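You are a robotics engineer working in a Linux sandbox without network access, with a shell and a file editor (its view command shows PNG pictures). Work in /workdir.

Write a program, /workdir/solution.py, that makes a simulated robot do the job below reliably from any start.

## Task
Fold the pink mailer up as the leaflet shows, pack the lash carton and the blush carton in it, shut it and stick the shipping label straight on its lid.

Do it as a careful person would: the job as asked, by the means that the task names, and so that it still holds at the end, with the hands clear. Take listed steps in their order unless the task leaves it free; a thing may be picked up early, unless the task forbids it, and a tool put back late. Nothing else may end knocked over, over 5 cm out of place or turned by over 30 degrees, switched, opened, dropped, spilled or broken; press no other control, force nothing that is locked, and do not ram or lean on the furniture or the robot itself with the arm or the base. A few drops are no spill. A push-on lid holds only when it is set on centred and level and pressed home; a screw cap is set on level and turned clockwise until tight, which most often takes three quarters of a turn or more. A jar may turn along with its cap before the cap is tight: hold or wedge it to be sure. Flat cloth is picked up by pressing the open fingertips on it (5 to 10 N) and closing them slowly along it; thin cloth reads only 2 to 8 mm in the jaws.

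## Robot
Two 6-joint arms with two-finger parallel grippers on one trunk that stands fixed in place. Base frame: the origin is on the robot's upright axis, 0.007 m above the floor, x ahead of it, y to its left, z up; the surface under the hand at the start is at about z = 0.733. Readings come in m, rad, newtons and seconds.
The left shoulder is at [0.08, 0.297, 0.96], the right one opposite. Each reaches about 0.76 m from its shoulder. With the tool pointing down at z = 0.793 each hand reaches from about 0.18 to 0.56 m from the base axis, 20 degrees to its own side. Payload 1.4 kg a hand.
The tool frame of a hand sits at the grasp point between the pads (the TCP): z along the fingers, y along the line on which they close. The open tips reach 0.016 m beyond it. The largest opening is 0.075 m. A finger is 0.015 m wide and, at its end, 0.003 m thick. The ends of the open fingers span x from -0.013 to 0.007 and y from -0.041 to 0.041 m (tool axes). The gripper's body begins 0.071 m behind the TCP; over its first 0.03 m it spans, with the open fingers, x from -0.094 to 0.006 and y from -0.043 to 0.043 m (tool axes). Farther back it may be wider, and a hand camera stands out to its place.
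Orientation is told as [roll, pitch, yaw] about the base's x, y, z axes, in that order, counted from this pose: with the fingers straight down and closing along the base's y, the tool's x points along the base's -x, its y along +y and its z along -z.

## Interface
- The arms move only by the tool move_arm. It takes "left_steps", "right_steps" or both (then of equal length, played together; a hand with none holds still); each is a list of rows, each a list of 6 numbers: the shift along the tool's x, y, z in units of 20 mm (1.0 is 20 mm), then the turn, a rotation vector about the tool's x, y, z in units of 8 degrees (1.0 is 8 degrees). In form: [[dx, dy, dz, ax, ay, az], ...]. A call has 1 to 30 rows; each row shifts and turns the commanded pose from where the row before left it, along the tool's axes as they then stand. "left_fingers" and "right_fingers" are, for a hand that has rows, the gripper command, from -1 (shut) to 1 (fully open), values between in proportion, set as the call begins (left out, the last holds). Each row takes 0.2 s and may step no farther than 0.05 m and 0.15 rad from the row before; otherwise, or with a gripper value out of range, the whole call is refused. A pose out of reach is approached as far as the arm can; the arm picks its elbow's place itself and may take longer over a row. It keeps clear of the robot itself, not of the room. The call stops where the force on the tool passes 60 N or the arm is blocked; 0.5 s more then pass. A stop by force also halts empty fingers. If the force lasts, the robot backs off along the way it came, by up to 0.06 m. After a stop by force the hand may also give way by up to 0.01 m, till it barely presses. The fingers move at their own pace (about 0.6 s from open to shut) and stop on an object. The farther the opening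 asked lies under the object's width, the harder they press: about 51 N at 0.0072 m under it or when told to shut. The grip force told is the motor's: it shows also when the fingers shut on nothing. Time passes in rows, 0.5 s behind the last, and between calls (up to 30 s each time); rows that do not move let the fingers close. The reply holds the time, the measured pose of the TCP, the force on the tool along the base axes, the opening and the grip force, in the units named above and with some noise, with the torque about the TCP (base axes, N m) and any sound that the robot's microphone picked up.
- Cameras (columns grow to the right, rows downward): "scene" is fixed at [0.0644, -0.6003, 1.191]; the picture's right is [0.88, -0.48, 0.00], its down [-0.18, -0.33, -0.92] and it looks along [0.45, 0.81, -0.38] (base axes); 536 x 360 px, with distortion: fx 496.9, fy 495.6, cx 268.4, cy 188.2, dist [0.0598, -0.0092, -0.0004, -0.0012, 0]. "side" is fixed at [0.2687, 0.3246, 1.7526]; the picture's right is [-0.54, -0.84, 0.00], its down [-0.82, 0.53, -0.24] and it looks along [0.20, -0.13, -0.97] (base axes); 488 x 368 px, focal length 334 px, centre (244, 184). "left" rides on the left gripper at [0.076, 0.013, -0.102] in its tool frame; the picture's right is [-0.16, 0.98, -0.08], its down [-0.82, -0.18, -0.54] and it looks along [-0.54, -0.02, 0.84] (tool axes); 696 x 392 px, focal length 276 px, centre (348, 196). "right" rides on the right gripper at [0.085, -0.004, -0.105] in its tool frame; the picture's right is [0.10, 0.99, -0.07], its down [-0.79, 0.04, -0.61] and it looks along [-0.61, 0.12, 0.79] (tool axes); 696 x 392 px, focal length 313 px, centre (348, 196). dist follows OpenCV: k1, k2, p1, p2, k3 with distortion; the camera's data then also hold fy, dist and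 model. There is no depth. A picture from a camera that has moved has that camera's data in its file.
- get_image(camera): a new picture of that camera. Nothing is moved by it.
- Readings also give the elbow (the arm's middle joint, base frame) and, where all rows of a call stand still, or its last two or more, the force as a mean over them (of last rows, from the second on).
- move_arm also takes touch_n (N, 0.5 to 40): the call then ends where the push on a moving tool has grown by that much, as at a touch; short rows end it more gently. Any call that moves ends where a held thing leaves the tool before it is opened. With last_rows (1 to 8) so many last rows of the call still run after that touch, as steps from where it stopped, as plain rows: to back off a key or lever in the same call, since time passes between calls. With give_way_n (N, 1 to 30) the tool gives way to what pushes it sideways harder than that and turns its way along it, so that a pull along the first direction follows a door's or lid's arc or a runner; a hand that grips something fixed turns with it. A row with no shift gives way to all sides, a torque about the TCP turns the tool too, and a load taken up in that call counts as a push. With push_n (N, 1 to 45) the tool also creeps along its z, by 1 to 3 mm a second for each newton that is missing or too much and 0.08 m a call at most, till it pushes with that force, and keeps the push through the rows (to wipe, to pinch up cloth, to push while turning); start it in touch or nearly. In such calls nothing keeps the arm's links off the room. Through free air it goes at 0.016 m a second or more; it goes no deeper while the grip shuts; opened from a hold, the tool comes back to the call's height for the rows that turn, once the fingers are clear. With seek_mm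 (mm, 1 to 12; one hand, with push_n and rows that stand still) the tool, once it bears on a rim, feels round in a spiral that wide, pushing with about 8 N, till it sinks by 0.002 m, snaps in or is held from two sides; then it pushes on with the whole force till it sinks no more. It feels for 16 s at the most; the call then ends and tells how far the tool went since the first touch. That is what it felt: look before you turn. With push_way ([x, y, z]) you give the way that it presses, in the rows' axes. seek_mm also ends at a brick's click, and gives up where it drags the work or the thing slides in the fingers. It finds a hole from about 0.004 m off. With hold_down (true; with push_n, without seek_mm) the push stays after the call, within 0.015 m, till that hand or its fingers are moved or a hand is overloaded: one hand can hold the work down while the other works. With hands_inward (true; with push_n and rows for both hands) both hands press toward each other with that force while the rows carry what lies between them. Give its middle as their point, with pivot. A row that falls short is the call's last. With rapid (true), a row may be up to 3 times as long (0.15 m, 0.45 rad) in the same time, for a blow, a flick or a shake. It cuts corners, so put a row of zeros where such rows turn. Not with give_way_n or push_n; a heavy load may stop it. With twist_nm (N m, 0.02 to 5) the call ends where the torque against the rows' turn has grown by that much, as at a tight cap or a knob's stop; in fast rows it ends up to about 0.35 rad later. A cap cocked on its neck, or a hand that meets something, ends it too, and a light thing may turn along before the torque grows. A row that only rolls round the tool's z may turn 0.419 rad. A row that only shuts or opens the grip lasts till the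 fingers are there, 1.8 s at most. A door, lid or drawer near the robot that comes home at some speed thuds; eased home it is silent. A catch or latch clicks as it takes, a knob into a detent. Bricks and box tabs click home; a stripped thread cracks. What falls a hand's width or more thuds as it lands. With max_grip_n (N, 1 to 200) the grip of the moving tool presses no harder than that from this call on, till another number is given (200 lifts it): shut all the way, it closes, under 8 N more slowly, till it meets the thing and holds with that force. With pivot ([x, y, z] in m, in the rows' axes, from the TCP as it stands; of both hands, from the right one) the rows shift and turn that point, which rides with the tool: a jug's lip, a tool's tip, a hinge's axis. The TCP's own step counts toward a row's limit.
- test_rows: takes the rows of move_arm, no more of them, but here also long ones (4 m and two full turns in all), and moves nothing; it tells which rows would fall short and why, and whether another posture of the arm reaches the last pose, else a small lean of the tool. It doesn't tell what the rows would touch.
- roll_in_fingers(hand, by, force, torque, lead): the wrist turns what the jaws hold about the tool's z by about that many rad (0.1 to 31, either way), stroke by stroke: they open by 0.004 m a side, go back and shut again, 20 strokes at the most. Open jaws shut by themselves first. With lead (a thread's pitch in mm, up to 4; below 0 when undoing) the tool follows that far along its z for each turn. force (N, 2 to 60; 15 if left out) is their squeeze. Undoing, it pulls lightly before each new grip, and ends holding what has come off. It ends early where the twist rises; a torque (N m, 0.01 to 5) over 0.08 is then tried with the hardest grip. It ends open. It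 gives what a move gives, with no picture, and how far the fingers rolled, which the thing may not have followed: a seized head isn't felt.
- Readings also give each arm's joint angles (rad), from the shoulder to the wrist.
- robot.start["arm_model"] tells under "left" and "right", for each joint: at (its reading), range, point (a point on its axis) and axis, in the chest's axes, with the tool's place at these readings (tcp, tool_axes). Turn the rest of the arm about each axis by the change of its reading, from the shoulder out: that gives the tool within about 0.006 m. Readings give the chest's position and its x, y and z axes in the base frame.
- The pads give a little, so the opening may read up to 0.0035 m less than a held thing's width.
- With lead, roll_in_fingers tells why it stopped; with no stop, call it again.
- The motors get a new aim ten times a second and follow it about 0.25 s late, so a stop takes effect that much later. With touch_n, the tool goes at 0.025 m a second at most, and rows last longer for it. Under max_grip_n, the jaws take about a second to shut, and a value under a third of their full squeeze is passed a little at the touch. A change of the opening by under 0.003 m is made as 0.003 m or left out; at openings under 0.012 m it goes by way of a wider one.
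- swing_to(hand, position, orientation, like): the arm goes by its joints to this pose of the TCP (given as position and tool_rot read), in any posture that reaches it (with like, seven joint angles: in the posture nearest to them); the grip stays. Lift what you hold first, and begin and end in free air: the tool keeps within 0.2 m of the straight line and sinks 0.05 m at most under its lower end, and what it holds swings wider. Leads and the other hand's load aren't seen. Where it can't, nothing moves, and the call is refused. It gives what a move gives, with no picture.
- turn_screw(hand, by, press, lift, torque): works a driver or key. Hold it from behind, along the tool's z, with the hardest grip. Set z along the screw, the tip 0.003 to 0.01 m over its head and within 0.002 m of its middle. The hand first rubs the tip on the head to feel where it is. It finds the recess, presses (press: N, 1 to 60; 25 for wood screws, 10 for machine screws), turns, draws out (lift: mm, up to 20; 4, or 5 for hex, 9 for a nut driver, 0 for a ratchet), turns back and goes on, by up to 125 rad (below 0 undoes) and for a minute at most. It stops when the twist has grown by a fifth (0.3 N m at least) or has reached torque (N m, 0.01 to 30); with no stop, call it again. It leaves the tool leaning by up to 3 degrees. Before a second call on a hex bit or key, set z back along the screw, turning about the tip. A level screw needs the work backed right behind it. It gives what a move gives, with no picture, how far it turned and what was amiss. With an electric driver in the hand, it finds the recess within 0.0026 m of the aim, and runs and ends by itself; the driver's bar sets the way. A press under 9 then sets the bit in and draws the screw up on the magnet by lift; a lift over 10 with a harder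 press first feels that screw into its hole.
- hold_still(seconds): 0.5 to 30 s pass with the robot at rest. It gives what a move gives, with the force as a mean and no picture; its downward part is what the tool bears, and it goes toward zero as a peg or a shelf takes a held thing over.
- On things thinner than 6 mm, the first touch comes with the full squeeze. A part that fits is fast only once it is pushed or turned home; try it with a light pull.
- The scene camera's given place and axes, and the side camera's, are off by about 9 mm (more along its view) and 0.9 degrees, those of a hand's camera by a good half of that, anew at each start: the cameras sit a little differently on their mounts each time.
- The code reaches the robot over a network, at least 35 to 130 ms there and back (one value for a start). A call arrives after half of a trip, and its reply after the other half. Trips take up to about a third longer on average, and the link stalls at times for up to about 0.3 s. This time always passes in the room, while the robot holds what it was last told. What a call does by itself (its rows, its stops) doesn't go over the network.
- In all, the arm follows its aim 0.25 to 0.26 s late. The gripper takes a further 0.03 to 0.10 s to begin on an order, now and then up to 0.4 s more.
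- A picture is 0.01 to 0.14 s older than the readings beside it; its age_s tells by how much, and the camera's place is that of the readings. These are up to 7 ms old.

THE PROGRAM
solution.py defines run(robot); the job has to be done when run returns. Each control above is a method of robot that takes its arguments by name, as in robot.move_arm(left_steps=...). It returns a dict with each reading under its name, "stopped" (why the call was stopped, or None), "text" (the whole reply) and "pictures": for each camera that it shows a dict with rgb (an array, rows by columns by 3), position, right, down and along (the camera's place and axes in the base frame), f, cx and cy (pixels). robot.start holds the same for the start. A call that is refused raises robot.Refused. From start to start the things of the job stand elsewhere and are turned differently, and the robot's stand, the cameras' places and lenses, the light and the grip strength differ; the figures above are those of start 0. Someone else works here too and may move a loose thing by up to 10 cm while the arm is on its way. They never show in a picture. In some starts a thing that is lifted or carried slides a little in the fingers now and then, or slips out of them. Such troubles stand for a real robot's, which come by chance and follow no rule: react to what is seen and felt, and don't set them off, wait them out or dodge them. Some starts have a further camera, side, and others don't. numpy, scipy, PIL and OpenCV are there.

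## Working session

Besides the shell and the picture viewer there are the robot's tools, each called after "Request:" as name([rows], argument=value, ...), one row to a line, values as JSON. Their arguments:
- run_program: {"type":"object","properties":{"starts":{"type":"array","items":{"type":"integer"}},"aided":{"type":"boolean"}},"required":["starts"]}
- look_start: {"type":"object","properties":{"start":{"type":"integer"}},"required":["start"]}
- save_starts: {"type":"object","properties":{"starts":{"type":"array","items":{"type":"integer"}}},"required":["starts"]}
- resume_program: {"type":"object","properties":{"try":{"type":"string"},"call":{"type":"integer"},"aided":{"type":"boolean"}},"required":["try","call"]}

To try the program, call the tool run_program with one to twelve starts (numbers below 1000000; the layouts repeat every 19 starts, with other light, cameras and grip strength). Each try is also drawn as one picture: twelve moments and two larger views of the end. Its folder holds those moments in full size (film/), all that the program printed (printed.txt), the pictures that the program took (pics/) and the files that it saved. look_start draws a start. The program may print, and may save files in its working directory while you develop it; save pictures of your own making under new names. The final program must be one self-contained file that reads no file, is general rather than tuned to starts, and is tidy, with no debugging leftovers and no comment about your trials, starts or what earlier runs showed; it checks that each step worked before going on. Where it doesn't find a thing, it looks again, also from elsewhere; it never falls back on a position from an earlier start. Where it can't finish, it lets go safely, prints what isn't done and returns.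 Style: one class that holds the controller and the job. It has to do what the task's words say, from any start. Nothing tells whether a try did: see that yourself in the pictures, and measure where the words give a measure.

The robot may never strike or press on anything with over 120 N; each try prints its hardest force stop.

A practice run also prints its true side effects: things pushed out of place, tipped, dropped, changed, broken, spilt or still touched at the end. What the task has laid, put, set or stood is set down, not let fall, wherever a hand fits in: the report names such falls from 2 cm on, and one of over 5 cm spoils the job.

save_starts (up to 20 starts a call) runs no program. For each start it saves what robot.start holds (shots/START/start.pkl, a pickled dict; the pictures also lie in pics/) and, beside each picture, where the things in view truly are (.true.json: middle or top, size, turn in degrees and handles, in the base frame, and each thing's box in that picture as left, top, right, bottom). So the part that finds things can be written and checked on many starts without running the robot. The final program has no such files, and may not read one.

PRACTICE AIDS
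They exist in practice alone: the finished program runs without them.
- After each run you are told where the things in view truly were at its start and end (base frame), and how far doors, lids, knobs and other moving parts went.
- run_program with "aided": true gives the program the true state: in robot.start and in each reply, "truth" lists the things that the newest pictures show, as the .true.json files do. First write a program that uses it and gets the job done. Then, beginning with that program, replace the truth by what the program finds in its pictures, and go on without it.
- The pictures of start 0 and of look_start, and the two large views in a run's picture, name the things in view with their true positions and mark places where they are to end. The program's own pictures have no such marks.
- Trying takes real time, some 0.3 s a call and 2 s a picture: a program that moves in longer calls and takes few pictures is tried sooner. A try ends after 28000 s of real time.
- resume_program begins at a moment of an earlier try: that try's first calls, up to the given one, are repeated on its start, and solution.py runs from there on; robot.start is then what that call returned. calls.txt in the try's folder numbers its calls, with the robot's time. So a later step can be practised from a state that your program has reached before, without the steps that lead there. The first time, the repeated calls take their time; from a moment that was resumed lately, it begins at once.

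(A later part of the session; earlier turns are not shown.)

```bash
cd /workdir && cp -r src src_v7 && cat > p1.py <<'E'
from ed import sub
sub('f_lid','point(20, 0, 16, 80), point(40, 0, 12)]})','point(20, 0, 16, 80), point(40, 0, 8, 28)]})')
sub('f_lid','[point(a, 4) for a in (55, 72, 90)]','[point(54, 0.5, 3, 29), point(70, 3, 3, 32), point(90, 3.3, 3, 34)]')
sub('f_lid','[point(a, 3.5) for a in (115, 135)]','[point(115, 3.3, 3, 35), point(135, 3.3, 3, 37)]')
E
python3 p1.py; sed -n 1,75p src/a_head.py; ls runs | tail -12; grep -H "== state" runs/102*/out.txt | awk '{printf "%s %s %s; ", substr($1,6,8),$3,$4}'
```

```text
"""Folds a roll-end mailer with two arms, packs two cartons in it, shuts it and labels it.

Lengths are in mm, forces in N and angles in rad unless a name or comment says degrees.
A pose is a 4x4 matrix. The mailer's frame lies on the table under the middle of its floor,
with x toward a side wall, y toward the lid and z up.
"""
import re
from contextlib import suppress
from functools import cache, partial
from itertools import product

import cv2
import numpy as np
from scipy import ndimage
from scipy.optimize import least_squares, minimize
from scipy.spatial.transform import Rotation

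DEG = np.pi / 180
SIDE = {"left": 1, "right": -1}
OTHER = {"left": "right", "right": "left"}

# The arm: each joint's axis, the link behind it, its range, its motor's stiffness in N mm / rad,
# and how far it gives, unseen by the motor, for each rad that the motor gives.
AXES = (2, 1, 1, 1, 0, 2)
LINKS = np.array([[20, 0, 0], [0, 0, 264], [245, 0, 60], [0, 0, -74], [0, 0, 0], [-44, 0, -166.3]])
LOW = np.array([-2.58, -1.536, -1.536, -3.107, -1.536, -2.059])
HIGH = np.array([2.58, 2.059, 1.483, -0.035, 1.536, 2.059])
STIFFNESS = np.array([80, 80, 80, 10, 10, 10]) * 1e3
GIVE = np.array([0.24, 0.11, 0.04, 0.12, 0.08, 0.1])
DOWN = np.diag([-1.0, 1.0, -1.0])
TIP = np.array([0.0, 0.0, 16.0])
BASE = np.eye(4)
SLACK = np.zeros((2, 3))
HOLD = 12.5
MOST_LEAD = 162

# The arm's shape as rows of balls: the frame that carries a row, its first and last ball (x, y, z, radius), its count.
SHAPE = [(frame, np.linspace(first, last, count)) for frame, first, last, count in (
    (6, (0, 0, 10, 6), (-8, 0, -50, 16), 5), (6, (-12, 0, -4, 6), (-79, 0, -55, 10), 5),
    (6, (-85, -35, -67, 11), (-85, 35, -67, 11), 4), (6, (-5, -35, -67, 11), (-5, 35, -67, 11), 4),
    (6, (-45, -33, -67, 13), (-45, 33, -67, 13), 3), (6, (-44, 0, -100, 30), (-44, 0, -166, 33), 4),
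    (6, (92, 0, -115, 20), (92, 0, -115, 20), 1), (6, (65, 0, -112, 8), (0, 0, -108, 8), 4),
    (3, (20, 0, -74, 34), (64, 0, -74, 36), 3), (3, (0, -20, 0, 33), (0, 20, 0, 33), 2),
    (2, (0, 0, 40, 45), (205, 0, 60, 35), 6))]

# Poses of the left hand for calibrating on the blank: x, y, height over the table, roll, pitch, yaw.
SURVEY = ((280, 170, 200, 0, 6, -20), (330, 200, 130, -30, 0, -10), (400, 230, 140, 0, -20, -80),
          (470, 230, 130, 15, 15, -105), (370, 230, 160, -5, 5, -65), (400, 150, 140, -20, -25, 10),
          (300, 160, 130, -10, 18, 25))

# Poses for looking round the table, given in the same way.
ROUNDS = ((400, 380, 200, 0, -25, 0), (270, 400, 195, 0, 8, 20), (420, 200, 200, 0, -30, -20),
          (370, 440, 190, 0, -20, 50), (300, 200, 195, 0, 0, -20))

# The label, how high it lies on its feeder, and the cartons' usual sizes.
LABEL = np.array([(30, -42.5, 0), (30, 42.5, 0), (-30, 42.5, 0), (-30, -42.5, 0)])
FEEDER_HEIGHT = 75
FEEDER_TOP = ((-35, 5), (35, 5), (35, 65), (-35, 65))
CARTONS = {"lash": np.array([96, 45]), "blush": np.array([52, 52])}
CARTON_HEIGHT = 17.5

# The mailer's die cut.
CARD = 2.7
LID_TOP = 64.2
HALF_OUTLINE = np.array([
    (12, -119.5), (95, -119.5), (95, -117.5), (123, -115.5), (147, -101.5), (147, -62.5), (144, -58),
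    (161.3, -58), (161.3, -53.6), (168, -53.6), (229, -51.3), (229, -40), (231.5, -38), (231.5, -20),
    (229, -18), (229, 18), (231.5, 20), (231.5, 38), (229, 40), (229, 51.3), (168, 53.6), (161.3, 53.6),
    (161.3, 58), (144, 58), (147, 62.5), (147, 101.5), (123, 115.5), (95, 117.5), (91, 119.4), (87.2, 122),
    (98, 124.5), (110, 131.5), (121, 142.5), (131, 155), (140.3, 170), (140.3, 205), (87.2, 222.5),
    (87.2, 229.2), (82, 229.2), (82, 266), (80.5, 273.7), (76.1, 280.1), (69.7, 284.5), (62, 286)])
OUTLINE = np.r_[HALF_OUTLINE, HALF_OUTLINE[::-1] * [-1, 1], [(-9, -113), (-4, -109), (4, -109), (9, -113)]]
OUTLINE = np.c_[OUTLINE, np.full(len(OUTLINE), CARD)]
HUB = np.array([0, 45, 0])
FREE_DEPTH = 460
101_start313
102_start303
102_start304
102_start305
102_start307
102_start308
102_start309
102_start310
102_start311
102_start312
102_start313
102_start314
102_star 32 cal; 102_star 78 placed; 102_star 136 walls; 102_star 217 rside; 102_star 291 lside; 102_star 340 packed; 102_star 447 wing1; 102_star 32 cal; 102_star 82 placed; 102_star 139 walls; 102_star 220 rside; 102_star 295 lside; 102_star 343 packed; 102_star 376 wing1; 102_star 32 cal; 102_star 117 placed; 102_star 175 walls; 102_star 32 cal; 102_star 57 placed; 102_star 124 walls; 102_star 205 rside; 102_star 282 lside; 102_star 351 packed; 102_star 495 wing1; 102_star 32 cal; 102_star 72 placed; 102_star 146 walls; 102_star 226 rside; 102_star 303 lside; 102_star 353 packed; 102_star 497 wing1; 102_star 534 tuck; 102_star 32 cal; 102_star 98 placed; 102_star 155 walls; 102_star 236 rside; 102_star 313 lside; 102_star 32 cal; 102_star 114 placed; 102_star 172 walls; 102_star 253 rside; 102_star 330 lside; 102_star 413 packed; 102_star 32 cal; 102_star 82 placed; 102_star 142 walls; 102_star 222 rside; 102_star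 299 lside; 102_star 347 packed; 102_star 32 cal; 102_star 80 placed; 102_star 150 walls; 102_star 231 rside; 102_star 308 lside; 102_star 369 packed; 102_star 32 cal; 102_star 71 placed; 102_star 140 walls; 102_star 218 rside; 102_star 292 lside; 102_star 342 packed; 102_star 375 wing1; 102_star 448 tuck; 102_star 474 shut; 102_star 505 label; 102_star 32 cal; 102_star 63 placed; 102_star 120 walls; 102_star 201 rside; 102_star 275 lside; 102_star 328 packed; 102_star 394 wing1; 102_star 431 tuck; 
```

```bash
cd /workdir && cat t74.py; cat t79.py; cat > t80.py <<'E'
import glob,pickle,numpy as np
for r in sorted(glob.glob('runs/102*')):
    f=sorted(glob.glob(r+'/state_*packed.pkl'))
    if not f: continue
    d=pickle.load(open(f[0],'rb'))[2]
    L=pickle.load(open(r+'/log.pkl','rb'))
    T={}
    for e in L[:60]: T.update({t['name']:t for t in e[2].get('truth') or []})
    print(r[-3:],*[(n,d['cartons'][n][1].round(1).tolist(),(np.array(T[n+' carton']['size'])*1e3).round(1).tolist()) for n in('lash','blush')])
E
python3 t80.py; grep -n "def measure_carton" -A62 src/c_see.py
```

```text
from lib import *
import sys,glob
def job(run,n):
    L=pickle.load(open(f'runs/{run}/log.pkl','rb'))
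    j=MailerJob.__new__(MailerJob); j.__dict__.update(pickle.load(open(glob.glob(f'runs/{run}/state_*_cal.pkl')[0],'rb'))[2]); upgrade(j)
    for name,k,r,st in L:
        if r.get('n',0)<=n and st:
            j.__dict__.update(pickle.loads(st))
            if 'left_position' in r: j.reading=r
    return j
if __name__=='__main__':
  self=job(sys.argv[1],int(sys.argv[2])); target=self.places['flat']
  swing, start, end = wrap(yaw_of(target) - yaw_of(self.box)), carry(self.box, HUB), carry(target, HUB)
  print(start,end,swing/DEG,self.label[:3,3],self.corner[:2,3],yaw_of(self.corner)/DEG)
  for part in sorted({np.clip(swing, -limit * DEG, limit * DEG) for limit in (0, 25, 40)}):
    poses = []
    for share in np.linspace(0, 1, 7):
        nearer = 35 * share * min(1, abs(swing - share * part) / 0.4)
        hub = start + min(1, 1.5 * share) * (end - start) - [nearer, 0, 0]
        poses.append(level_pose(*hub, yaw_of(self.box) + share * part) @ pose(-HUB))
    for pair in NOOKS:
        left, right = sorted(pair, key=lambda nook: -poses[3][1, :2] @ nook[:2])
        paths = {"left": self.in_nook("left", left, right, poses), "right": self.in_nook("right", right, left, poses)}
        abreast = min(frame[1, :2] @ unit(np.subtract(left[:2], right[:2])) for frame in poses)
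        if abreast>.3: print(round(part/DEG),left[:2],right[:2],f'ab{abreast:.2f}',*[f'{h[0]} e{self.ease(h,*p[::3]):.0f} t{self.table_margin([t[:3,3] for t,_ in p[2:-3]]):.0f} {p[3][0][:2,3].astype(int)}{p[-4][0][:2,3].astype(int)}' for h,p in paths.items()])
from lib import *
import sys
L=pickle.load(open(f'runs/{sys.argv[1]}/log.pkl','rb')); T={}
for name,k,r,st in L:
    n=r.get('n',0); T.update({t['name']:t for t in r.get('truth') or []})
    if int(sys.argv[2])<=n<=int(sys.argv[3]) and 'left_position' in r:
        t=T[sys.argv[4]+' carton']; F=level_pose(*np.array(t['centre'])*1e3,t['yaw']*DEG); j=MailerJob.__new__(MailerJob); j.reading=r; P=invert(F)@j.read_tool('left')@pose(TIP)
        print(n,r['time'],t['centre'],t['yaw'],t['tilt'],P[:3,3].round(),(P[:3,1]*100).round(),k.get('max_grip_n',''),round(r['left_gripper_width']*1e3,1),r['left_finger_force'],r['left_wrist_force'][2],[l for l in r['text'].split('\n') if 'heard' in l])
303 ('lash', [90.0, 42.8], [91.0, 43.0, 18.0]) ('blush', [49.6, 48.1], [49.0, 49.0, 19.0])
304 ('lash', [91.8, 43.7], [92.0, 44.0, 18.0]) ('blush', [56.6, 54.8], [56.0, 56.0, 17.0])
307 ('lash', [93.7, 45.4], [96.0, 45.0, 17.0]) ('blush', [52.8, 49.8], [51.0, 51.0, 17.0])
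308 ('lash', [93.3, 45.9], [98.0, 46.0, 16.0]) ('blush', [55.9, 54.3], [55.0, 55.0, 17.0])
310 ('lash', [97.0, 46.7], [101.0, 48.0, 16.0]) ('blush', [50.0, 47.7], [51.0, 51.0, 18.0])
311 ('lash', [100.8, 49.1], [103.0, 49.0, 17.0]) ('blush', [50.4, 47.7], [48.0, 48.0, 17.0])
312 ('lash', [88.6, 43.2], [91.0, 43.0, 16.0]) ('blush', [50.3, 49.7], [49.0, 49.0, 19.0])
313 ('lash', [100.4, 48.6], [101.0, 48.0, 18.0]) ('blush', [50.3, 47.8], [50.0, 50.0, 18.0])
314 ('lash', [86.3, 41.4], [89.0, 42.0, 17.0]) ('blush', [51.5, 50.7], [50.0, 50.0, 19.0])
72:    def measure_carton(self, view, name, about):
73-        """A carton's frame (x along it, on its underside) and size, if a hand's view shows it whole near a frame."""
74-        own, stripe = self.carton_pixels(view, name)
75-        solid = {key: ndimage.binary_opening(self.carton_pixels(view, key)[0], np.ones((4, 4))) for key in CARTONS}
76-        away = {key: cv2.distanceTransform(np.uint8(~solid[key]), cv2.DIST_L2, 3) for key in CARTONS}
77-        stripe &= away[name] <= np.minimum(*away.values())
78-        whole = cv2.morphologyEx(np.uint8(own | stripe), cv2.MORPH_CLOSE, np.ones((7, 7), np.uint8))
79-        whole = cv2.morphologyEx(whole, cv2.MORPH_OPEN, np.ones((3, 3), np.uint8))
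80-        labels, count = ndimage.label(whole)
81-        sizes = np.bincount(labels[own], minlength=count + 1)[1:]
82-        for index in np.argsort(-sizes)[:(sizes > 150).sum()]:
83-            hull = cv2.convexHull(np.argwhere(labels == index + 1)[:, ::-1].astype(np.float32))[:, 0]
84-            area, footprint = cv2.intersectConvexConvex(
85-                *(np.float32(on_plane(view, hull, about[2, 3] + z)) for z in (0, CARTON_HEIGHT)))
86-            if area > 1000 and in_view(view, hull, np.inf, 1).all():
87-                (x, y), size, angle = cv2.minAreaRect(footprint)
88-                frame = level_pose(x, y, about[2, 3], (angle + 90 * (size[1] > size[0])) * DEG)
89-                size = np.sort(size)[::-1]
90-                if np.abs(size / CARTONS[name] - 1).max() < 0.2 and np.linalg.norm((frame - about)[:2, 3]) < 160:
91-                    return frame, size
92-        return None
93-
94-    def trace_label(self, views, frame, reaches=(12, 6, 3), hidden=-12):
95-        """Fits the label's frame, within its plane, to its edges beyond y = hidden; None if they aren't there."""
96-        points, ways = along_edges(LABEL, 3)
97-        for view in views:
98-            view.update(image=np.minimum(3 * self.hues(view)[2], 1.5), usable=self.unhidden[view["name"]])
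99-
100-        def moved(x):
101-            return frame @ level_pose(10 * x[0], 10 * x[1], 0, 0.2 * x[2])
102-
103-        def choose(view, x):
104-            here, ahead = (project(view, carry(moved(x), p))[0] for p in (points, points + ways))
105-            return unit(ahead - here)[:, ::-1] * [-1, 1], points[:, 1] > hidden
106-
107-        x, fitted, shown = follow_edges(views, lambda x: carry(moved(x), points * (1 + x[3] / 100)), choose, 4, reaches)
108-        return moved(x) if fitted.sum() > max(30, 0.7 * shown.sum()) else None
109-
110-    def spot_label(self, view):
111-        """The frame of the label on its dark feeder, with y toward the feeder's back, if a hand's view shows it."""
112-        red, blue, light = self.hues(view)
113-        white = np.clip(8 * (blue - red - 0.03), 0, 1) * (light > -0.15) * (red < 0.06)
114-        image = (white - np.clip(-4 * (light + 0.1), 0, 1)) * self.unhidden[view["name"]]
115-        image, seen = self.top_view(view, np.float32(image), self.table + FEEDER_HEIGHT)
116-        x, y, yaw, contrast = match_shape((image * seen)[:150, :160], LABEL * 0.9, FEEDER_TOP, range(-168, -10, 4))
117-        frame = level_pose(x, y, self.table + FEEDER_HEIGHT, yaw)
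118-        steep = unit(view["eye"][:3, 3] - frame[:3, 3])[2] > 0.5
119-        return self.trace_label([view], frame) if contrast > 1.1 and steep else None
120-
121-    def pointing(self, hand, target, distance):
122-        """A path point from which the hand's camera sees a place just beyond the open fingertips."""
123-        heading = np.arctan2(target[1] - 300 * SIDE[hand], target[0] - 60) / DEG
124-        rots = {lean: aimed(slant(lean, heading), -slant(90, heading)) for lean in range(-10, 61, 7)}
125-        points = {lean: spot(BASE, target - rot @ [15 - 0.5 * distance, 0, distance], rot) for lean, rot in rots.items()}
126-        return points[max(points, key=lambda lean: self.ease(hand, points[lean]) - abs(lean - 4) / 3)]
127-
128-    def look_from(self, **points):
129-        """Takes hands, with open jaws, to path points; gives their cameras' views from there."""
130-        self.move(fingers=dict.fromkeys(points, 75), speed=220, **{hand: [point] for hand, point in points.items()})
131-        return [self.look(hand) for hand in points]
132-
133-    def sight_carton(self, name, views):
134-        """Notes where the views show a carton; tells whether they do."""
```

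```bash
cd /workdir && cat t71.py t60.py x.sh g.sh; ./x.sh 102_start309 313 400 | cut -c1-130 | head -50
```

```text
from lib import *
import sys
ims=[]
for run in sys.argv[1:]:
    j,V,L=replay('runs/'+run); k=0
    for v in V:
        if v['name']=='left' and v['angles']['left inner']>80:
            p=carry(invert(v['box']),v['reading']['left_position']*np.array(1e3))
            if np.linalg.norm(p[:2]-(-25,3))<15 and p[2]<150:
                j.box=v['box']; j.angles=v['angles']; j.reading=v['reading']; dbt=j.fit_mailer([j.evidence(v)],[]); D=invert(v['box'])@j.box; o=[round(dbt,3),D[:2,3],round(yaw_of(D)/DEG,1)]
                for n in CARTONS:
                    r=j.measure_carton(v,n,j.box@pose((0,0,CARD))); t=v['T'][n+' carton']; F=invert(true_box(v['T']))@level_pose(*np.array(t['centre'])*1e3,t['yaw']*DEG)
                    o.append(f"{n} {r and (carry(invert(j.box),r[0][:3,3])[:2],r[1])} true {F[:2,3]} {np.array(t['size'][:2])*1e3}")
                print(run,v['n'],*o); k+=1
                if k==4 or (k==3 and '302' in run):
                    im=v['rgb'][...,::-1].copy(); m=im//3
                    m[j.carton_pixels(v,'lash')[1]]=(0,255,255); m[j.carton_pixels(v,'lash')[0]]=(255,0,0); m[j.carton_pixels(v,'blush')[0]]=(0,0,255)
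                    ims.append(cv2.resize(np.hstack([im[:280,160:560],m[:280,160:560]]),None,fx=1.3,fy=1.3))
                if k==5: break
cv2.imwrite('v/a.png',np.vstack(ims[:2]))
import sys,glob,cv2,numpy as np
def sheet(run,cam,sel,name,cols=3,sc=.6):
    fs=sorted(glob.glob(f'runs/{run}/pics/*_{cam}.png'))[sel]; F=[]
    for f in fs:
        im=cv2.resize(cv2.imread(f),None,fx=sc,fy=sc,interpolation=cv2.INTER_AREA); cv2.putText(im,f.split('/')[-1],(3,14),0,.45,(0,255,0)); F.append(im)
    F+=[F[0]*0]*(-len(F)%cols); cv2.imwrite(name,np.vstack([np.hstack(F[i:i+cols]) for i in range(0,len(F),cols)]))
if __name__=='__main__':
    a=sys.argv; sheet(a[1],a[2],eval('np.s_['+a[3]+']'),a[4] if len(a)>4 else 'v/a.png')
#!/bin/bash
# x.sh run from to : log lines between two call numbers
awk -v a=$2 -v b=$3 '/^\[/{n=substr($1,2)+0} n>=a&&n<=b' /workdir/runs/$1/out.txt | grep -vE "\] seen|\[.stops so far: .*. *\]$" | sed -E "s/ F\[[^]]*\]//g; s/^\[([0-9]+) [0-9.]+\]/\1/; s/ (${H:-lbe|lfe|llw|l})=-?[0-9]+//g; s/\[ /[/g" | tr -s ' ' | cut -c1-${W:-150}
#!/bin/bash
sed -E "s, \\| .*,," | grep -E "^##|seen|TROUBLE|FAILED|DONE|Error|took|lash |blush |slip|on lid|==${1:+|$1}" | grep -v "^$" | sed -E 's/ F\[[^]]*\]//g; s/ \| .*//; s/ [rl](be|fe|iw|ow|wt)=(8[6-9]|9[0-4])//g' | tr -s ' ' | cut -c1-${W:-170} | sed -z 's/\n== state/ ==/g'
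== state 313 lside
 lash [-404. -3. 8.] 110 0 blush [-401. 154. 9.] 14 0 shipping [325. 46. 74.] 23 0
321 over (18, np.float64(-20.77165050506592)) l[1 -2 0] w70.8 box[-4 3 0] -1 fw=90 liw=93 low=90 lwt=86 row=90 rwt=87
323 grip l[2 -3 -1] w46.6 box[-4 3 0] -1 fw=90 liw=93 low=90 lwt=86 row=90 rwt=87
324 up l[3 -5 -6] w46.6 box[-4 3 0] -1 fw=90 liw=93 low=90 lwt=86 row=90 rwt=87
331 down l[-2 -1 -2] w46.6 box[-4 3 0] -1 bw=89 fw=90 liw=93 low=90 lwt=86 row=90 rwt=87
lash [30.1 2.8 2.7] 0 [99.8 47.5] [99.9 43.5] 0.5325524510918882
 lash [27. -0. 11.] 0 0 blush [-401. 154. 9.] 14 0 shipping [325. 46. 74.] 23 0
340 over (18, np.float64(7.872688293457031)) l[0 0 0] w74.7 box[-4 3 0] -0 bw=89 fw=90 low=90 row=90 rwt=87
342 grip l[-1 -2 -2] w49.3 box[-4 3 0] -0 bw=89 fw=90 low=90 row=90 rwt=87
343 up l[0 -5 -10] w49.3 box[-4 3 0] -0 bw=89 fw=90 low=90 row=90 rwt=87
350 down l[-2 0 -2] w49.3 box[-4 3 0] -0 bw=89 fw=90 liw=93 low=90 lwt=86 row=90 rwt=87
lash [31. 2.6 2.7] 0 [99.8 47.5] [97.9 43.7] 1.2757163266436606
 lash [27. -0. 11.] 0 0 blush [-50. 1. 12.] -90 0 shipping [325. 46. 74.] 23 0
363 over (18, np.float64(4.601001930236816)) l[1 1 0] w72.0 box[-3 2 0] -1 bw=89 fw=90 liw=93 low=90 lwt=86 riw=92 rwt=87
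365 grip l[0 1 2] w49.3 box[-3 2 0] -0 bw=89 fw=90 liw=93 low=90 lwt=86 riw=92 row=90
366 up l[-1 0 -2] w49.3 box[-3 2 0] -1 bw=89 fw=90 liw=93 low=90 lwt=86 riw=92 rwt=87
373 down l[-1 -2 0] w49.5 box[-171 -8 0] -1 bw=89 fw=90 liw=93 low=90 riw=92 row=90 rwt=87
TROUBLE look_into_tray:1658 <pack:1790 the tray is not where it was
lash [40. 4.2 2.7] 0 [99.8 47.5] [98.2 43.4] 9.104693620692267
 lash [38. 2. 11.] 1 0 blush [127. 8. 24.] -90 90 shipping [493. 55. 74.] 23 0
397 over (18, np.float64(-20.77165050506592)) l[0 0 0] w63.0 box[-1 1 0] 0 bw=89 fw=90 liw=93 low=90 lwt=86 riw=92 row=90 rwt=87
399 grip l[-1 -1 -2] w46.4 box[-1 1 0] 0 bw=89 fw=90 liw=93 low=90 lwt=86 riw=92 row=90 rwt=87
400 up l[-1 -3 -7] w46.4 box[-1 1 0] 0 bw=89 fw=90 liw=93 low=90 lwt=86 riw=92 row=90 rwt=87
```

```bash
cd /workdir && ./b.sh 99 && sed -i 's/if k==4 or (k==3 and .302. in run):/if k==3:/' t71.py && python3 t71.py 102_start309; grep -n "def carton_pixels" -B12 -A12 src/c_see.py; sed -n 133,188p src/c_see.py
```

```text
47-            return np.linalg.norm(np.median(np.nan_to_num(values[3:] - values[:-3]), 1), axis=1)
48-
49-        near = {yaw: steps(yaw, np.mgrid[80:420:5, -450:450:10], 0) for yaw in np.arange(-35, 36) * DEG}
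50-        yaw = max(near, key=lambda key: near[key].max())
51-        ahead = 90 + 5 * near[yaw].argmax()
52-        left = steps(yaw, np.mgrid[ahead + 20:ahead + 400:10, 250:900:5], 1)
53-        self.corner = level_pose(0, 0, self.table, yaw) @ pose((ahead, 255 + 5 * left.argmax() if left.max() > 0.12 else 800, 0))
54-
55-    def table_margin(self, points):
56-        """How far the outermost of the points lies inside the table's near and left edges."""
57-        return (carry(invert(self.corner), points)[..., :2] * [1, -1]).min()
58-
59:    def carton_pixels(self, view, name):
60-        """The pixels of a carton's own colour, and those of the yellow stripe that both cartons have."""
61-        red, blue, _ = self.hues(view)
62-        own = (blue > 0.45) & (red > 0.12) & (blue - red > 0.17) if name == "lash" else (red > 0.25) & (blue < -0.2)
63-        return own & (view["rgb"].max(2) > 45), (blue < -0.3) & (red > -0.05)
64-
65-    def spot_carton(self, views, name):
66-        """Roughly where a carton lies on the table, or None."""
67-        votes, count = self.mosaic(views, (self.carton_pixels(view, name)[0] for view in views), 12)
68-        votes = cv2.blur(votes[..., 0] * np.minimum(count, 4) ** 0.25, (9, 9))[:165, 100:]
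69-        row, col = np.unravel_index(votes.argmax(), votes.shape)
70-        return pose((5 * row, 5 * col - 300, self.table)) if votes.max() > 0.3 else None
71-
    def sight_carton(self, name, views):
        """Notes where the views show a carton; tells whether they do."""
        rough = self.spot_carton(views, name)
        if rough is not None:
            nearest = sorted(views, key=lambda view: np.linalg.norm((view["eye"] - rough)[:2, 3]))
            found = (self.measure_carton(view, name, rough) for view in nearest)
            self.cartons[name] = next(filter(None, found), (rough, CARTONS[name]))
        return rough is not None

    def look_round(self, views):
        """Adds to the hands' views until the table, both cartons and the label are found; aligns the fixed cameras."""
        for hand in SIDE:
            self.learn_colours(views[hand])
        for index, place in enumerate(ROUNDS):
            for view in self.look_from(**{hand: self.hover(hand, *place, self.middle) for hand in SIDE}):
                views[view["name"]].append(view)
            for camera in set(self.fixed_eye) - set(self.colours):
                self.align_camera(self.look(camera))
            label = self.spot_label(views["right"][-1])
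            self.label = self.label if label is None else label
            if index and all([self.sight_carton(name, views["left"]) for name in CARTONS]) and self.label is not None:
                return self.find_table(views["left"] + views["right"])
        raise RuntimeError("the label or a carton was not found")

    def find_carton(self, name):
        """Looks at a carton from close above, searching for it if it isn't where it was last seen."""
        for place in (None, None, *ROUNDS):
            if place and not self.sight_carton(name, self.look_from(left=self.hover("left", *place, self.middle))):
                continue
            for distance in (95, 150, 95):
                before = self.cartons[name][0]
                views = self.look_from(left=self.pointing("left", before[:3, 3], distance))
                found = self.measure_carton(views[0], name, before)
                if found:
                    self.cartons[name] = found
                    if np.linalg.norm((found[0] - before)[:2, 3]) < 40:
                        return found
                elif not self.sight_carton(name, views) and distance > 100:
                    break
        raise RuntimeError(f"the {name} carton was not found")

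    def find_label(self):
        """Looks at the label from close above, searching for it if it isn't where it was last seen."""
        for place in (None, None, *ROUNDS):
            if place:
                label = self.spot_label(*self.look_from(right=self.hover("right", *place, self.middle)))
                if label is None:
                    continue
                self.label = label
            label = self.spot_label(*self.look_from(right=self.pointing("right", self.label[:3, 3], 80)))
            if label is not None:
                before, self.label = self.label, label
                if np.linalg.norm((label - before)[:2, 3]) < 30:
                    return
        raise RuntimeError("the label was not found on its feeder")
Traceback (most recent call last):
  File "/workdir/t71.py", line 20, in <module>
    cv2.imwrite('v/a.png',np.vstack(ims[:2]))
                          ~~~~~~~~~^^^^^^^^^
ValueError: need at least one array to concatenate
```

View /workdir/v/a.png

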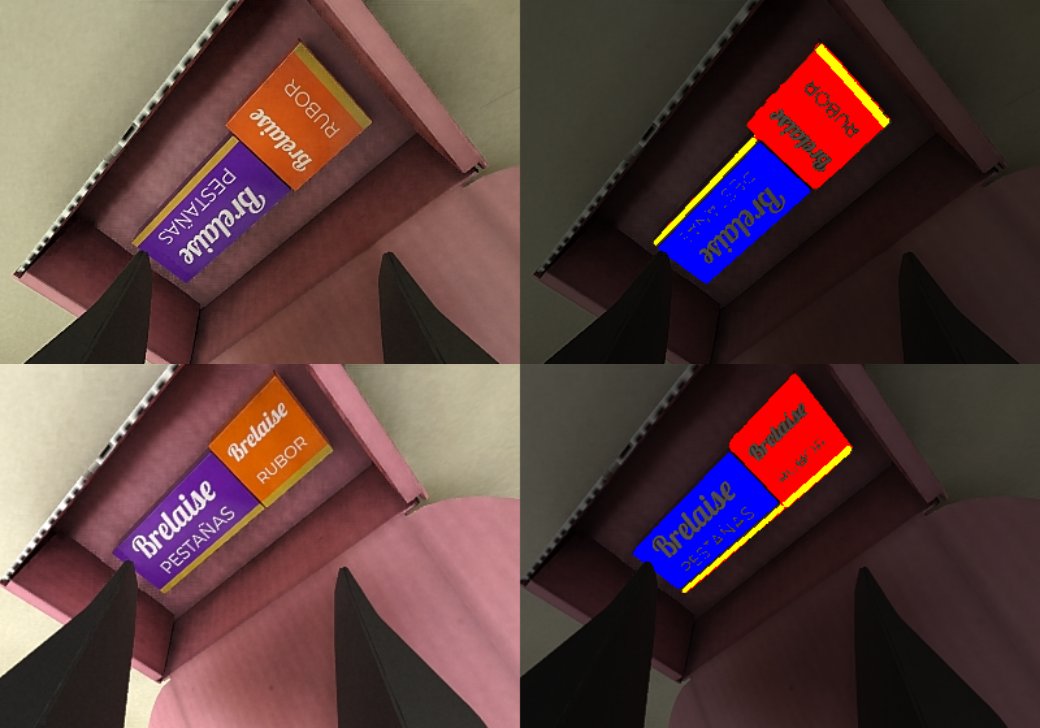

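```bash
cd /workdir && cat > t81.py <<'E'
from lib import *
import sys
j,V,L=replay('runs/'+sys.argv[1]); ims=[]
for v in V:
    if v['name']=='left' and int(sys.argv[2])<=v['n']<=int(sys.argv[3]):
        j.box=v['box']; print(v['n'],[ (lambda r:r and (carry(invert(j.box),r[0][:3,3])[:2],r[1]))(j.measure_carton(v,n,j.box@pose((0,0,CARD)))) for n in CARTONS])
        im=v['rgb'][...,::-1].copy(); m=im//3
        m[j.carton_pixels(v,'lash')[1]]=(0,255,255); m[j.carton_pixels(v,'lash')[0]]=(255,0,0); m[j.carton_pixels(v,'blush')[0]]=(0,0,255)
        ims.append(np.hstack([im[:280,160:560],m[:280,160:560]]))
cv2.imwrite('v/a.png',np.vstack(ims[:2]))
E
python3 t81.py 102_start309 350 362
```

```text
354 [(array([30.7,  3.3]), array([97.9, 43.7])), None]
357 [(array([25.1,  3.5]), array([77.2, 40.6])), None]
359 [(array([34.6,  5.3]), array([93.2, 41.3])), (array([-43.5,   6.8]), array([53.4, 47.3]))]
```

View /workdir/v/a.png

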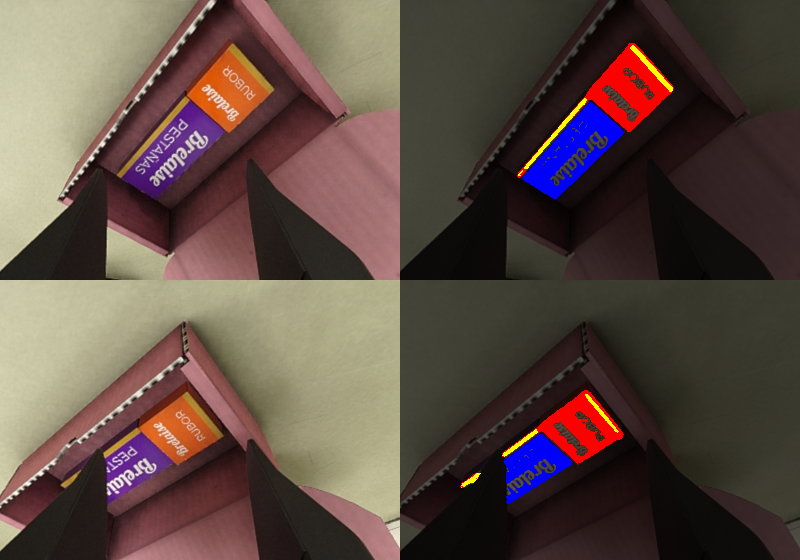

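```bash
cd /workdir && sed -i 's/np.abs(size \/ CARTONS\[name\] - 1).max() < 0.2 and/np.abs(size \/ CARTONS[name] - 1).max() < 0.6 and/' lib.py && python3 t81.py 102_start309 350 362; grep -hE "^(lash|blush) " runs/102*/out.txt | grep blush | cut -c1-80
```

```text
354 [(array([30.7,  3.3]), array([97.9, 43.7])), (array([-37.7,   4.2]), array([74.7, 47.8]))]
357 [(array([25.1,  3.5]), array([77.2, 40.6])), (array([-31.4,   5.2]), array([79.6, 46.3]))]
359 [(array([34.6,  5.3]), array([93.2, 41.3])), (array([-43.5,   6.8]), array([53.4, 47.3]))]
blush [-45.1   3.    2.7] 0 [49.6 48.1] [53.5 43.1] 2.1038667164767553
blush [-43.3   3.1   2.7] -1 [56.6 54.8] [58.7 51.4] -0.30222147579916125
blush [-45.3   3.    2.7] 0 [52.8 49.8] [54.7 47. ] 0.5903999829923059
blush [-47.1   3.4   2.7] 0 [55.9 54.3] [55.9 52.1] 2.6203707365389057
blush [-42.    5.2   2.7] 0 [50.  47.7] [50.9 45.1] 0.6236579383744143
blush [-51.7   5.7   2.7] -1 [50.  47.7] [50.1 44.9] 5.752508502354484
blush [-46.3   4.8   2.7] 0 [50.  47.7] [50.3 45. ] 0.02444938010782849
blush [-48.5   2.2   2.7] 1 [50.4 47.7] [52.5 44.3] 0.475962197984348
blush [-42.2   5.1   2.7] 0 [50.3 49.7] [53.5 45.9] -0.06361592461563959
blush [-47.8   6.1   2.7] 0 [50.3 47.8] [51.1 43.8] -0.3939530541609102
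blush [-39.7   2.6   2.7] 0 [51.5 50.7] [50.5 45.6] -1.451603891465151
```

```bash
cd /workdir && cat > p1.py <<'E'
from ed import sub
sub('c_see','''        stripe &= away[name] <= np.minimum(*away.values())
        whole = cv2.morphologyEx(np.uint8(own | stripe), cv2.MORPH_CLOSE, np.ones((7, 7), np.uint8))''','''        whole = np.uint8((own | stripe) & (away[name] <= np.minimum(*away.values())))
        whole = cv2.morphologyEx(whole, cv2.MORPH_CLOSE, np.ones((7, 7), np.uint8))''')
sub('f_pack','''        self.grip("left", 4); status(self, "grip", "left")''','''        self.grip_carton(name); status(self, "grip", "left")''')
sub('f_pack','''    def holds(self, name):
        return -9 < self.opening("left") - self.cartons[name][1][1] < 7
''','''    def grip_carton(self, name):
        """Narrows the jaws until they press a carton lightly; steps that fine have to go by way of a wider opening."""
        width = self.cartons[name][1][1] + 4
        for _ in range(13):
            for opening in (width + 4.4, width):
                self.move(fingers={"left": opening}, squeeze=200, left=[self.goal["left"]] * 2)
            dprint("     g", round(width, 1), self.opening("left"), self.reading["left_finger_force"])
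            if self.reading["left_finger_force"] > 3:
                break
            width -= 1 - self.reading["left_finger_force"] / 5

    def holds(self, name):
        return self.reading["left_finger_force"] > 0.8 and self.opening("left") < self.cartons[name][1][1] + 7
''')
sub('f_pack','''        self.find_carton(name)
        grasp = self.pick_carton(name, *self.choose_grasp(name))
        if grasp and grasp[0] > 24:''','''        if self.in_tray(self.find_carton(name)[0]):
            return self.shift_carton(name)
        grasp = self.pick_carton(name, *self.choose_grasp(name))
        if grasp and grasp[0] > 24:''')
sub('f_pack','''    def bring_carton(self''','''    def in_tray(self, frame):
        return (np.abs(carry(invert(self.box), frame[:3, 3])[:2]) < (85, 50)).all()

    def bring_carton(self''')
sub('f_pack','''            if (np.abs(carry(invert(self.box), frame[:3, 3])[:2]) < (85, 50)).all():''','''            if self.in_tray(frame):''')
E
python3 p1.py; ./b.sh 99;  python3 t81.py 102_start309 350 362; ./x.sh 102_start305 175 330 | cut -c1-120 | head -70
```

```text
354 [(array([30.7,  3.3]), array([97.9, 43.7])), (array([-46.8,   4.2]), array([56.7, 47.8]))]
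357 [(array([25.1,  3.5]), array([77.2, 40.6])), (array([-45.3,   5.2]), array([51.8, 46.3]))]
359 [(array([34.6,  5.3]), array([93.2, 41.3])), (array([-44.5,   6.8]), array([51.5, 47.3]))]
== state 175 walls
178 grip l[0 -1 -4] w2.0 box[4 -0 0] 0 bw=90 fw=62
180 hold l[0 -3 -4] w2.0 box[4 -3 0] 0 bw=90 fw=87 rbe=-45
186 at r[-2 -2 -3] w0.0 box[2 -1 0] -0 bw=90 fw=87 rbe=-45 BENT{'r': 6}
187 90 r[-9 6 6] w0.0 box[2 -1 0] -0 bw=87 fw=87 rbe=109
188 140 r[-6 14 12] w0.0 box[2 -1 0] -1 bw=81 fw=87 rbe=170
189 off r[-3 1 -1] w0.0 box[2 -1 0] -1 bw=82 fw=87 rbe=88
196 at r[-3 1 0] w0.0 box[3 0 0] -0 bw=82 fw=87 rbe=88
197 90 r[-10 -9 1] w0.0 box[3 0 0] -0 bw=82 fw=87 rbe=88 rfe=107
198 140 r[3 -8 -2] w0.0 box[3 0 0] -0 bw=82 fw=87 rbe=88 rfe=167
199 off r[-2 0 -4] w0.0 box[3 0 0] -0 bw=82 fw=87 rbe=88 rfe=88
206 astride r[-2 -2 -1] w34.0 box[3 0 0] -0 bw=82 fw=87 rbe=88 rfe=88
208 pulled r[-5 4 7] w4.1 box[4 0 2] -1 tilt2 bw=92 fw=89 rbe=89 rfe=88
210 by r[1 3 1] w66.0 box[4 0 0] -1 bw=90 fw=87 rbe=88 rfe=88
212 lifted l[-3 -3 -10] w2.7 box[5 -4 37] -3 tilt7 bw=88 fw=39 rbe=88 rfe=88
213 at r[1 3 0] w66.0 box[5 -4 37] -3 tilt7 bw=88 fw=39 rbe=88 rfe=88
215 pinch r[-9 6 3] w2.0 l[3 -2 -3] w2.0 box[9 0 2] -2 tilt2 bw=87 fw=88 rbe=88 rfe=88 riw=3 row=31 rwt=4
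216 up r[5 6 -2] w2.0 l[5 -3 -2] w2.0 box[8 1 6] -1 tilt4 bw=87 fw=90 rbe=90 rfe=90 row=90 rwt=4
218 off r[-4 5 -2] w30.3 l[4 -3 -3] w2.0 box[9 -1 1] -2 bw=86 fw=86 rbe=88 rfe=88 row=44
224 under r[0 4 1] w0.0 box[4 0 0] 0 bw=86 fw=86 rbe=88 rfe=88 row=44
225 up r[-5 0 1] w0.0 box[4 0 0] 0 bw=86 fw=86 rbe=90 rfe=90 riw=6 row=90 rwt=7
226 open r[-12 1 3] w63.2 box[4 0 0] 0 bw=86 fw=86 rbe=90 rfe=90 riw=10 row=90 rwt=18
227 55 r[-2 0 -2] w63.2 box[4 0 0] 0 bw=86 fw=86 rbe=90 rfe=90 riw=14 row=90 rwt=46
228 105 r[3 0 -2] w58.5 box[4 0 0] 0 bw=86 fw=86 rbe=89 rfe=89 riw=18 row=87 rwt=93
229 48 r[1 -4 -9] w48.6 box[4 0 0] 0 bw=86 fw=86 rbe=89 rfe=89 riw=42 row=89 rwt=98
230 38 r[-1 -9 -9] w38.4 box[4 0 0] 0 bw=86 fw=86 rbe=89 rfe=89 riw=56 row=89 rwt=98
231 29 r[0 -13 -1] w28.9 box[4 1 0] 0 bw=86 fw=86 rbe=89 rfe=89 riw=66 row=89 rwt=96
232 soft 24 r[-4 -9 -2] w11.2 box[2 3 0] 1 bw=86 fw=86 rbe=90 rfe=90 riw=108 row=90 rwt=69
233 pressed 14 r[-5 -9 5] w10.9 box[2 3 0] 1 bw=86 fw=85 rbe=90 rfe=90 riw=110 row=90 rwt=69
234 pressed 12 r[-4 -9 3] w8.5 box[2 3 0] 1 bw=86 fw=86 rbe=90 rfe=90 riw=112 row=90 rwt=68
235 pressed 16 r[-6 -11 -1] w12.6 box[2 3 0] 1 bw=86 fw=85 rbe=90 rfe=90 riw=108 row=90 rwt=70
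236 pressed 22 r[-6 -12 -1] w12.6 box[2 3 0] 1 bw=86 fw=85 rbe=90 rfe=90 riw=108 row=90 rwt=70
245 6 r[-4 -1 7] w0.0 box[4 -0 0] -0 bw=86 fw=85 rbe=90 rfe=90 riw=107 row=90 rwt=70
246 15 r[-4 0 9] w0.0 box[4 -0 0] -0 bw=86 fw=85 rbe=90 rfe=90 riw=107 row=90 rwt=70
247 25 r[-2 -2 5] w0.0 box[4 -0 0] -0 bw=86 fw=85 rbe=90 rfe=90 riw=106 row=90 rwt=71
248 off box[4 -0 0] -0 bw=86 fw=85 rfe=90 riw=107 row=90 rwt=70
250 48 r[-3 -3 32] w48.3 box[3 1 0] -0 bw=86 fw=86 rbe=89 rfe=89 riw=63 row=88 rwt=56
251 38 r[-5 -9 46] w38.4 box[3 1 0] -0 bw=86 fw=86 rbe=90 rfe=90 riw=63 row=90 rwt=55
252 29 r[-4 -15 52] w29.9 box[3 1 0] -0 bw=86 fw=86 rbe=91 rfe=91 riw=63 row=90 rwt=55
253 soft 24 r[-5 -3 54] w6.5 box[-1 8 0] 3 bw=86 fw=85 rbe=90 rfe=90 riw=125 row=90 rwt=47
254 pressed 14 r[-6 -9 57] w6.5 box[-1 8 0] 2 bw=86 fw=85 rbe=90 rfe=90 riw=124 row=90 rwt=49
255 pressed 12 r[-6 -8 57] w6.5 box[-1 8 0] 2 bw=86 fw=85 rbe=90 rfe=90 riw=124 row=90 rwt=49
256 pressed 16 r[-10 -8 57] w13.3 box[-1 8 0] 2 bw=86 fw=85 rbe=91 rfe=91 riw=80 row=90 rwt=54
257 pressed 22 r[-11 -7 58] w13.3 box[-1 8 0] 2 bw=86 fw=85 rbe=91 rfe=91 riw=80 row=90 rwt=54
TROUBLE build_side:1774 the inner wall did not lock
280 grip l[-1 0 -4] w2.0 box[5 0 0] -0 bw=86 fw=65 rfe=87 riw=58 row=52 rwt=54
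282 hold l[1 -5 -5] w2.0 box[6 -4 0] 0 bw=86 fw=87 riw=58 row=52 rwt=53
288 astride r[-3 2 1] w61.5 box[4 -0 0] -0 bw=86 fw=87 rbe=88 rfe=87 riw=59 row=51 rwt=53
289 up r[19 -2 10] w49.0 box[4 1 0] -0 bw=92 fw=87 rbe=142 rfe=88 riw=87 row=72 rwt=29
290 48 r[15 -2 32] w49.0 box[4 1 0] -0 bw=92 fw=87 rbe=142 rfe=88 riw=93 row=73 rwt=23
291 38 r[12 -9 42] w45.6 box[4 1 0] -0 bw=92 fw=87 rbe=142 rfe=88 riw=97 row=74 rwt=19
292 29 r[12 -13 51] w40.5 box[4 1 0] -0 bw=92 fw=87 rbe=141 rfe=88 riw=98 row=75 rwt=18
293 soft 24 r[-3 -1 50] w36.0 box[-1 7 0] 3 bw=92 fw=86 rbe=141 rfe=88 riw=102 row=76 rwt=13
294 soft 36 r[-2 -1 50] w30.9 box[-1 8 0] 3 bw=92 fw=86 rbe=141 rfe=88 riw=103 row=77 rwt=12
295 soft 200 r[-4 5 53] w23.5 box[-6 12 0] 3 bw=92 fw=86 rbe=141 rfe=88 riw=105 row=79 rwt=9
296 soft 200 r[-4 5 54] w19.4 box[-6 12 0] 3 bw=92 fw=86 rbe=140 rfe=88 riw=104 row=80 rwt=10
TROUBLE build_side:1774 the inner wall did not lock
319 grip l[1 -1 -4] w2.0 box[5 -0 0] -0 bw=89 fw=65 rfe=88 riw=68 rwt=36
321 hold l[1 -4 -4] w2.0 box[4 -3 0] 0 bw=89 fw=87 riw=68 row=51 rwt=36
327 astride r[-1 2 1] w62.2 box[3 0 0] -0 bw=89 fw=87 rbe=88 rfe=88 riw=69 row=52 rwt=36
328 up r[9 0 -3] w48.3 box[3 0 0] -0 bw=89 fw=87 rbe=89 rfe=88 riw=80 row=80 rwt=41
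329 48 r[2 -6 -11] w48.3 box[3 0 0] -0 bw=89 fw=87 rbe=89 rfe=89 riw=99 row=87 rwt=46
330 38 r[3 -13 -14] w38.4 box[3 0 0] -0 bw=89 fw=87 rbe=89 rfe=89 riw=102 row=88 rwt=56
```

```bash
cd /workdir && for r in runs/102*; do awk -v r=${r: -3} '/\] 29 /&&k<2{k++;p=1} /\] off|seen/{p=0} p{print r,$0}' $r/out.txt; done | sed -E "s/ F\[[^]]*\]//g; s/\[([0-9]+) [0-9.]+\]//; s/ (lbe|lfe|llw|l|rbe|rfe)=-?[0-9]+//g; s/\[ /[/g; s/! [0-9]+ [0-9.]+//; s/'stops so far[^']*'//; s/ box\[[^]]*\] -?[0-9]+//" | awk '/ l\[/{gsub(/ r(iw|ow|wt)=[0-9]+/,"")} {print}' | tr -s ' ' | cut -c1-90 | grep -v " 29 " | head -70
```

```text
303 soft 24 r[-4 -9 -7] w8.8 bw=88 fw=86 riw=106 row=90 rwt=74
303 ['heard: click, click']
303 pressed 14 r[-4 -6 -1] w9.3 bw=88 fw=84 riw=99 row=90 rwt=81
303 soft 24 l[5 -5 -3] w8.8 bw=89 fw=90 liw=108 low=90 lwt=73
303 ['heard: click, click']
303 pressed 14 l[6 -6 4] w8.9 bw=89 fw=91 liw=100 low=90 lwt=80
304 soft 24 r[-3 -11 -6] w8.8 bw=86 fw=87 riw=110 row=90 rwt=70
304 pressed 14 r[-7 -14 1] w9.2 bw=86 fw=85 riw=104 row=90 rwt=77
304 pressed 12 r[-6 -14 1] w8.5 bw=86 fw=85 riw=104 row=90 rwt=77
304 pressed 16 r[-7 -14 0] w12.4 bw=86 fw=85 riw=102 row=90 rwt=77
304 pressed 22 r[-6 -15 -1] w12.4 bw=86 fw=85 riw=102 row=90 rwt=77
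304 soft 24 l[2 -14 -2] w10.1 bw=88 fw=89 liw=109 low=90 lwt=69
304 pressed 14 l[3 -11 -2] w9.5 bw=88 fw=88 liw=100 low=90 lwt=80
304 ['heard: click, click']
304 pressed 12 l[3 -11 -3] w8.5 bw=89 fw=88 liw=100 low=90 lwt=80
305 soft 24 r[-4 -9 -2] w11.2 bw=86 fw=86 riw=108 row=90 rwt=69
305 pressed 14 r[-5 -9 5] w10.9 bw=86 fw=85 riw=110 row=90 rwt=69
305 pressed 12 r[-4 -9 3] w8.5 bw=86 fw=86 riw=112 row=90 rwt=68
305 pressed 16 r[-6 -11 -1] w12.6 bw=86 fw=85 riw=108 row=90 rwt=70
305 pressed 22 r[-6 -12 -1] w12.6 bw=86 fw=85 riw=108 row=90 rwt=70
305 soft 24 r[-5 -3 54] w6.5 bw=86 fw=85 riw=125 row=90 rwt=47
305 pressed 14 r[-6 -9 57] w6.5 bw=86 fw=85 riw=124 row=90 rwt=49
305 pressed 12 r[-6 -8 57] w6.5 bw=86 fw=85 riw=124 row=90 rwt=49
305 pressed 16 r[-10 -8 57] w13.3 bw=86 fw=85 riw=80 row=90 rwt=54
305 pressed 22 r[-11 -7 58] w13.3 bw=86 fw=85 riw=80 row=90 rwt=54
307 soft 24 r[0 -8 -4] w8.9 bw=86 fw=87 riw=110 row=90 rwt=70
307 pressed 14 r[-4 -10 -4] w9.3 bw=86 fw=87 riw=106 row=90 rwt=74
307 pressed 12 r[-3 -10 -4] w8.5 bw=86 fw=87 riw=106 row=90 rwt=74
307 pressed 16 r[-2 -10 -4] w12.4 bw=86 fw=87 riw=106 row=90 rwt=75
307 pressed 22 r[-2 -12 -4] w12.4 bw=86 fw=87 riw=105 row=90 rwt=75
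307 soft 24 l[3 -9 -2] w10.6 bw=88 fw=90 liw=108 low=90 lwt=70
307 pressed 14 l[5 -8 -2] w10.5 bw=88 fw=90 liw=109 low=90 lwt=69
307 pressed 12 l[3 -7 -3] w8.5 bw=89 fw=90 liw=107 low=90 lwt=73
307 pressed 16 l[4 -7 -4] w12.6 bw=89 fw=90 liw=104 low=90 lwt=75
307 pressed 22 l[5 -7 -3] w12.4 bw=89 fw=90 liw=104 low=90 lwt=75
308 ['heard: click, click']
308 soft 24 r[-1 -8 -7] w8.9 bw=88 fw=85 riw=101 row=90 rwt=80
308 soft 24 l[3 -5 -3] w8.9 tilt1 bw=89 fw=89 liw=106 low=90 lwt=74
308 pressed 14 l[6 -7 4] w8.9 bw=89 fw=89 liw=106 low=90 lwt=75
308 pressed 12 l[6 -7 4] w8.9 bw=89 fw=89 liw=105 low=90 lwt=75
308 pressed 16 l[5 -8 -4] w12.6 bw=89 fw=89 liw=101 low=90 lwt=79
308 pressed 22 l[4 -10 -5] w12.6 bw=89 fw=89 liw=100 low=90 lwt=80
309 soft 24 r[-4 -10 -5] w10.5 bw=86 fw=86 riw=109 row=90 rwt=69
309 pressed 14 r[-7 -12 -1] w9.7 bw=86 fw=85 riw=103 row=90 rwt=77
309 pressed 12 r[-6 -12 -1] w8.5 bw=86 fw=86 riw=103 row=90 rwt=77
309 pressed 16 r[-5 -12 0] w12.4 bw=86 fw=85 riw=102 row=90 rwt=78
309 pressed 22 r[-5 -13 -1] w12.4 bw=86 fw=85 riw=102 row=90 rwt=78
309 soft 24 l[1 -13 -3] w9.7 bw=89 fw=90 liw=109 low=90 lwt=69
309 pressed 14 l[4 -14 2] w10.0 bw=89 fw=90 liw=110 low=90 lwt=69
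309 pressed 12 l[3 -15 1] w8.5 bw=88 fw=89 liw=102 low=90 lwt=78
309 pressed 16 l[4 -13 -4] w12.4 bw=88 fw=88 liw=100 low=90 lwt=80
309 ['heard: click, click']
309 pressed 22 l[4 -14 -5] w12.4 bw=88 fw=88 liw=100 low=90 lwt=80
310 soft 24 r[-2 -10 -5] w8.6 bw=88 fw=85 riw=106 row=90 rwt=74
310 pressed 14 r[-3 -11 6] w8.6 bw=88 fw=84 riw=105 row=90 rwt=75
310 pressed 12 r[-3 -11 5] w8.6 bw=88 fw=84 riw=105 row=90 rwt=75
310 pressed 16 r[-3 -9 1] w12.6 bw=88 fw=83 riw=101 row=90 rwt=78
310 pressed 22 r[0 -10 -2] w12.6 bw=88 fw=83 riw=101 row=90 rwt=78
310 soft 24 l[5 -7 -5] w8.6 bw=88 fw=90 liw=107 low=90 lwt=74
310 pressed 14 l[8 -10 2] w8.6 bw=88 fw=90 liw=106 low=90 lwt=75
310 pressed 12 l[7 -10 2] w8.6 bw=88 fw=90 liw=105 low=90 lwt=75
310 pressed 16 l[6 -8 -4] w12.6 bw=88 fw=89 liw=101 low=90 lwt=79
310 pressed 22 l[5 -10 -5] w12.6 bw=88 fw=89 liw=101 low=90 lwt=80
311 soft 24 r[-1 -7 -1] w8.8 bw=86 fw=87 riw=106 row=90 rwt=74
311 pressed 14 r[-3 -10 9] w8.7 bw=86 fw=87 riw=106 row=90 rwt=75
311 pressed 12 r[-2 -10 8] w8.7 bw=86 fw=87 riw=106 row=90 rwt=75
311 ['heard: click, click']
311 pressed 16 r[-2 -11 1] w12.6 bw=87 fw=86 riw=100 row=90 rwt=80
311 soft 24 l[4 -9 -1] w8.8 bw=88 fw=89 liw=106 low=90 lwt=74
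311 pressed 14 l[5 -9 6] w8.8 bw=88 fw=89 liw=105 low=90 lwt=75
```

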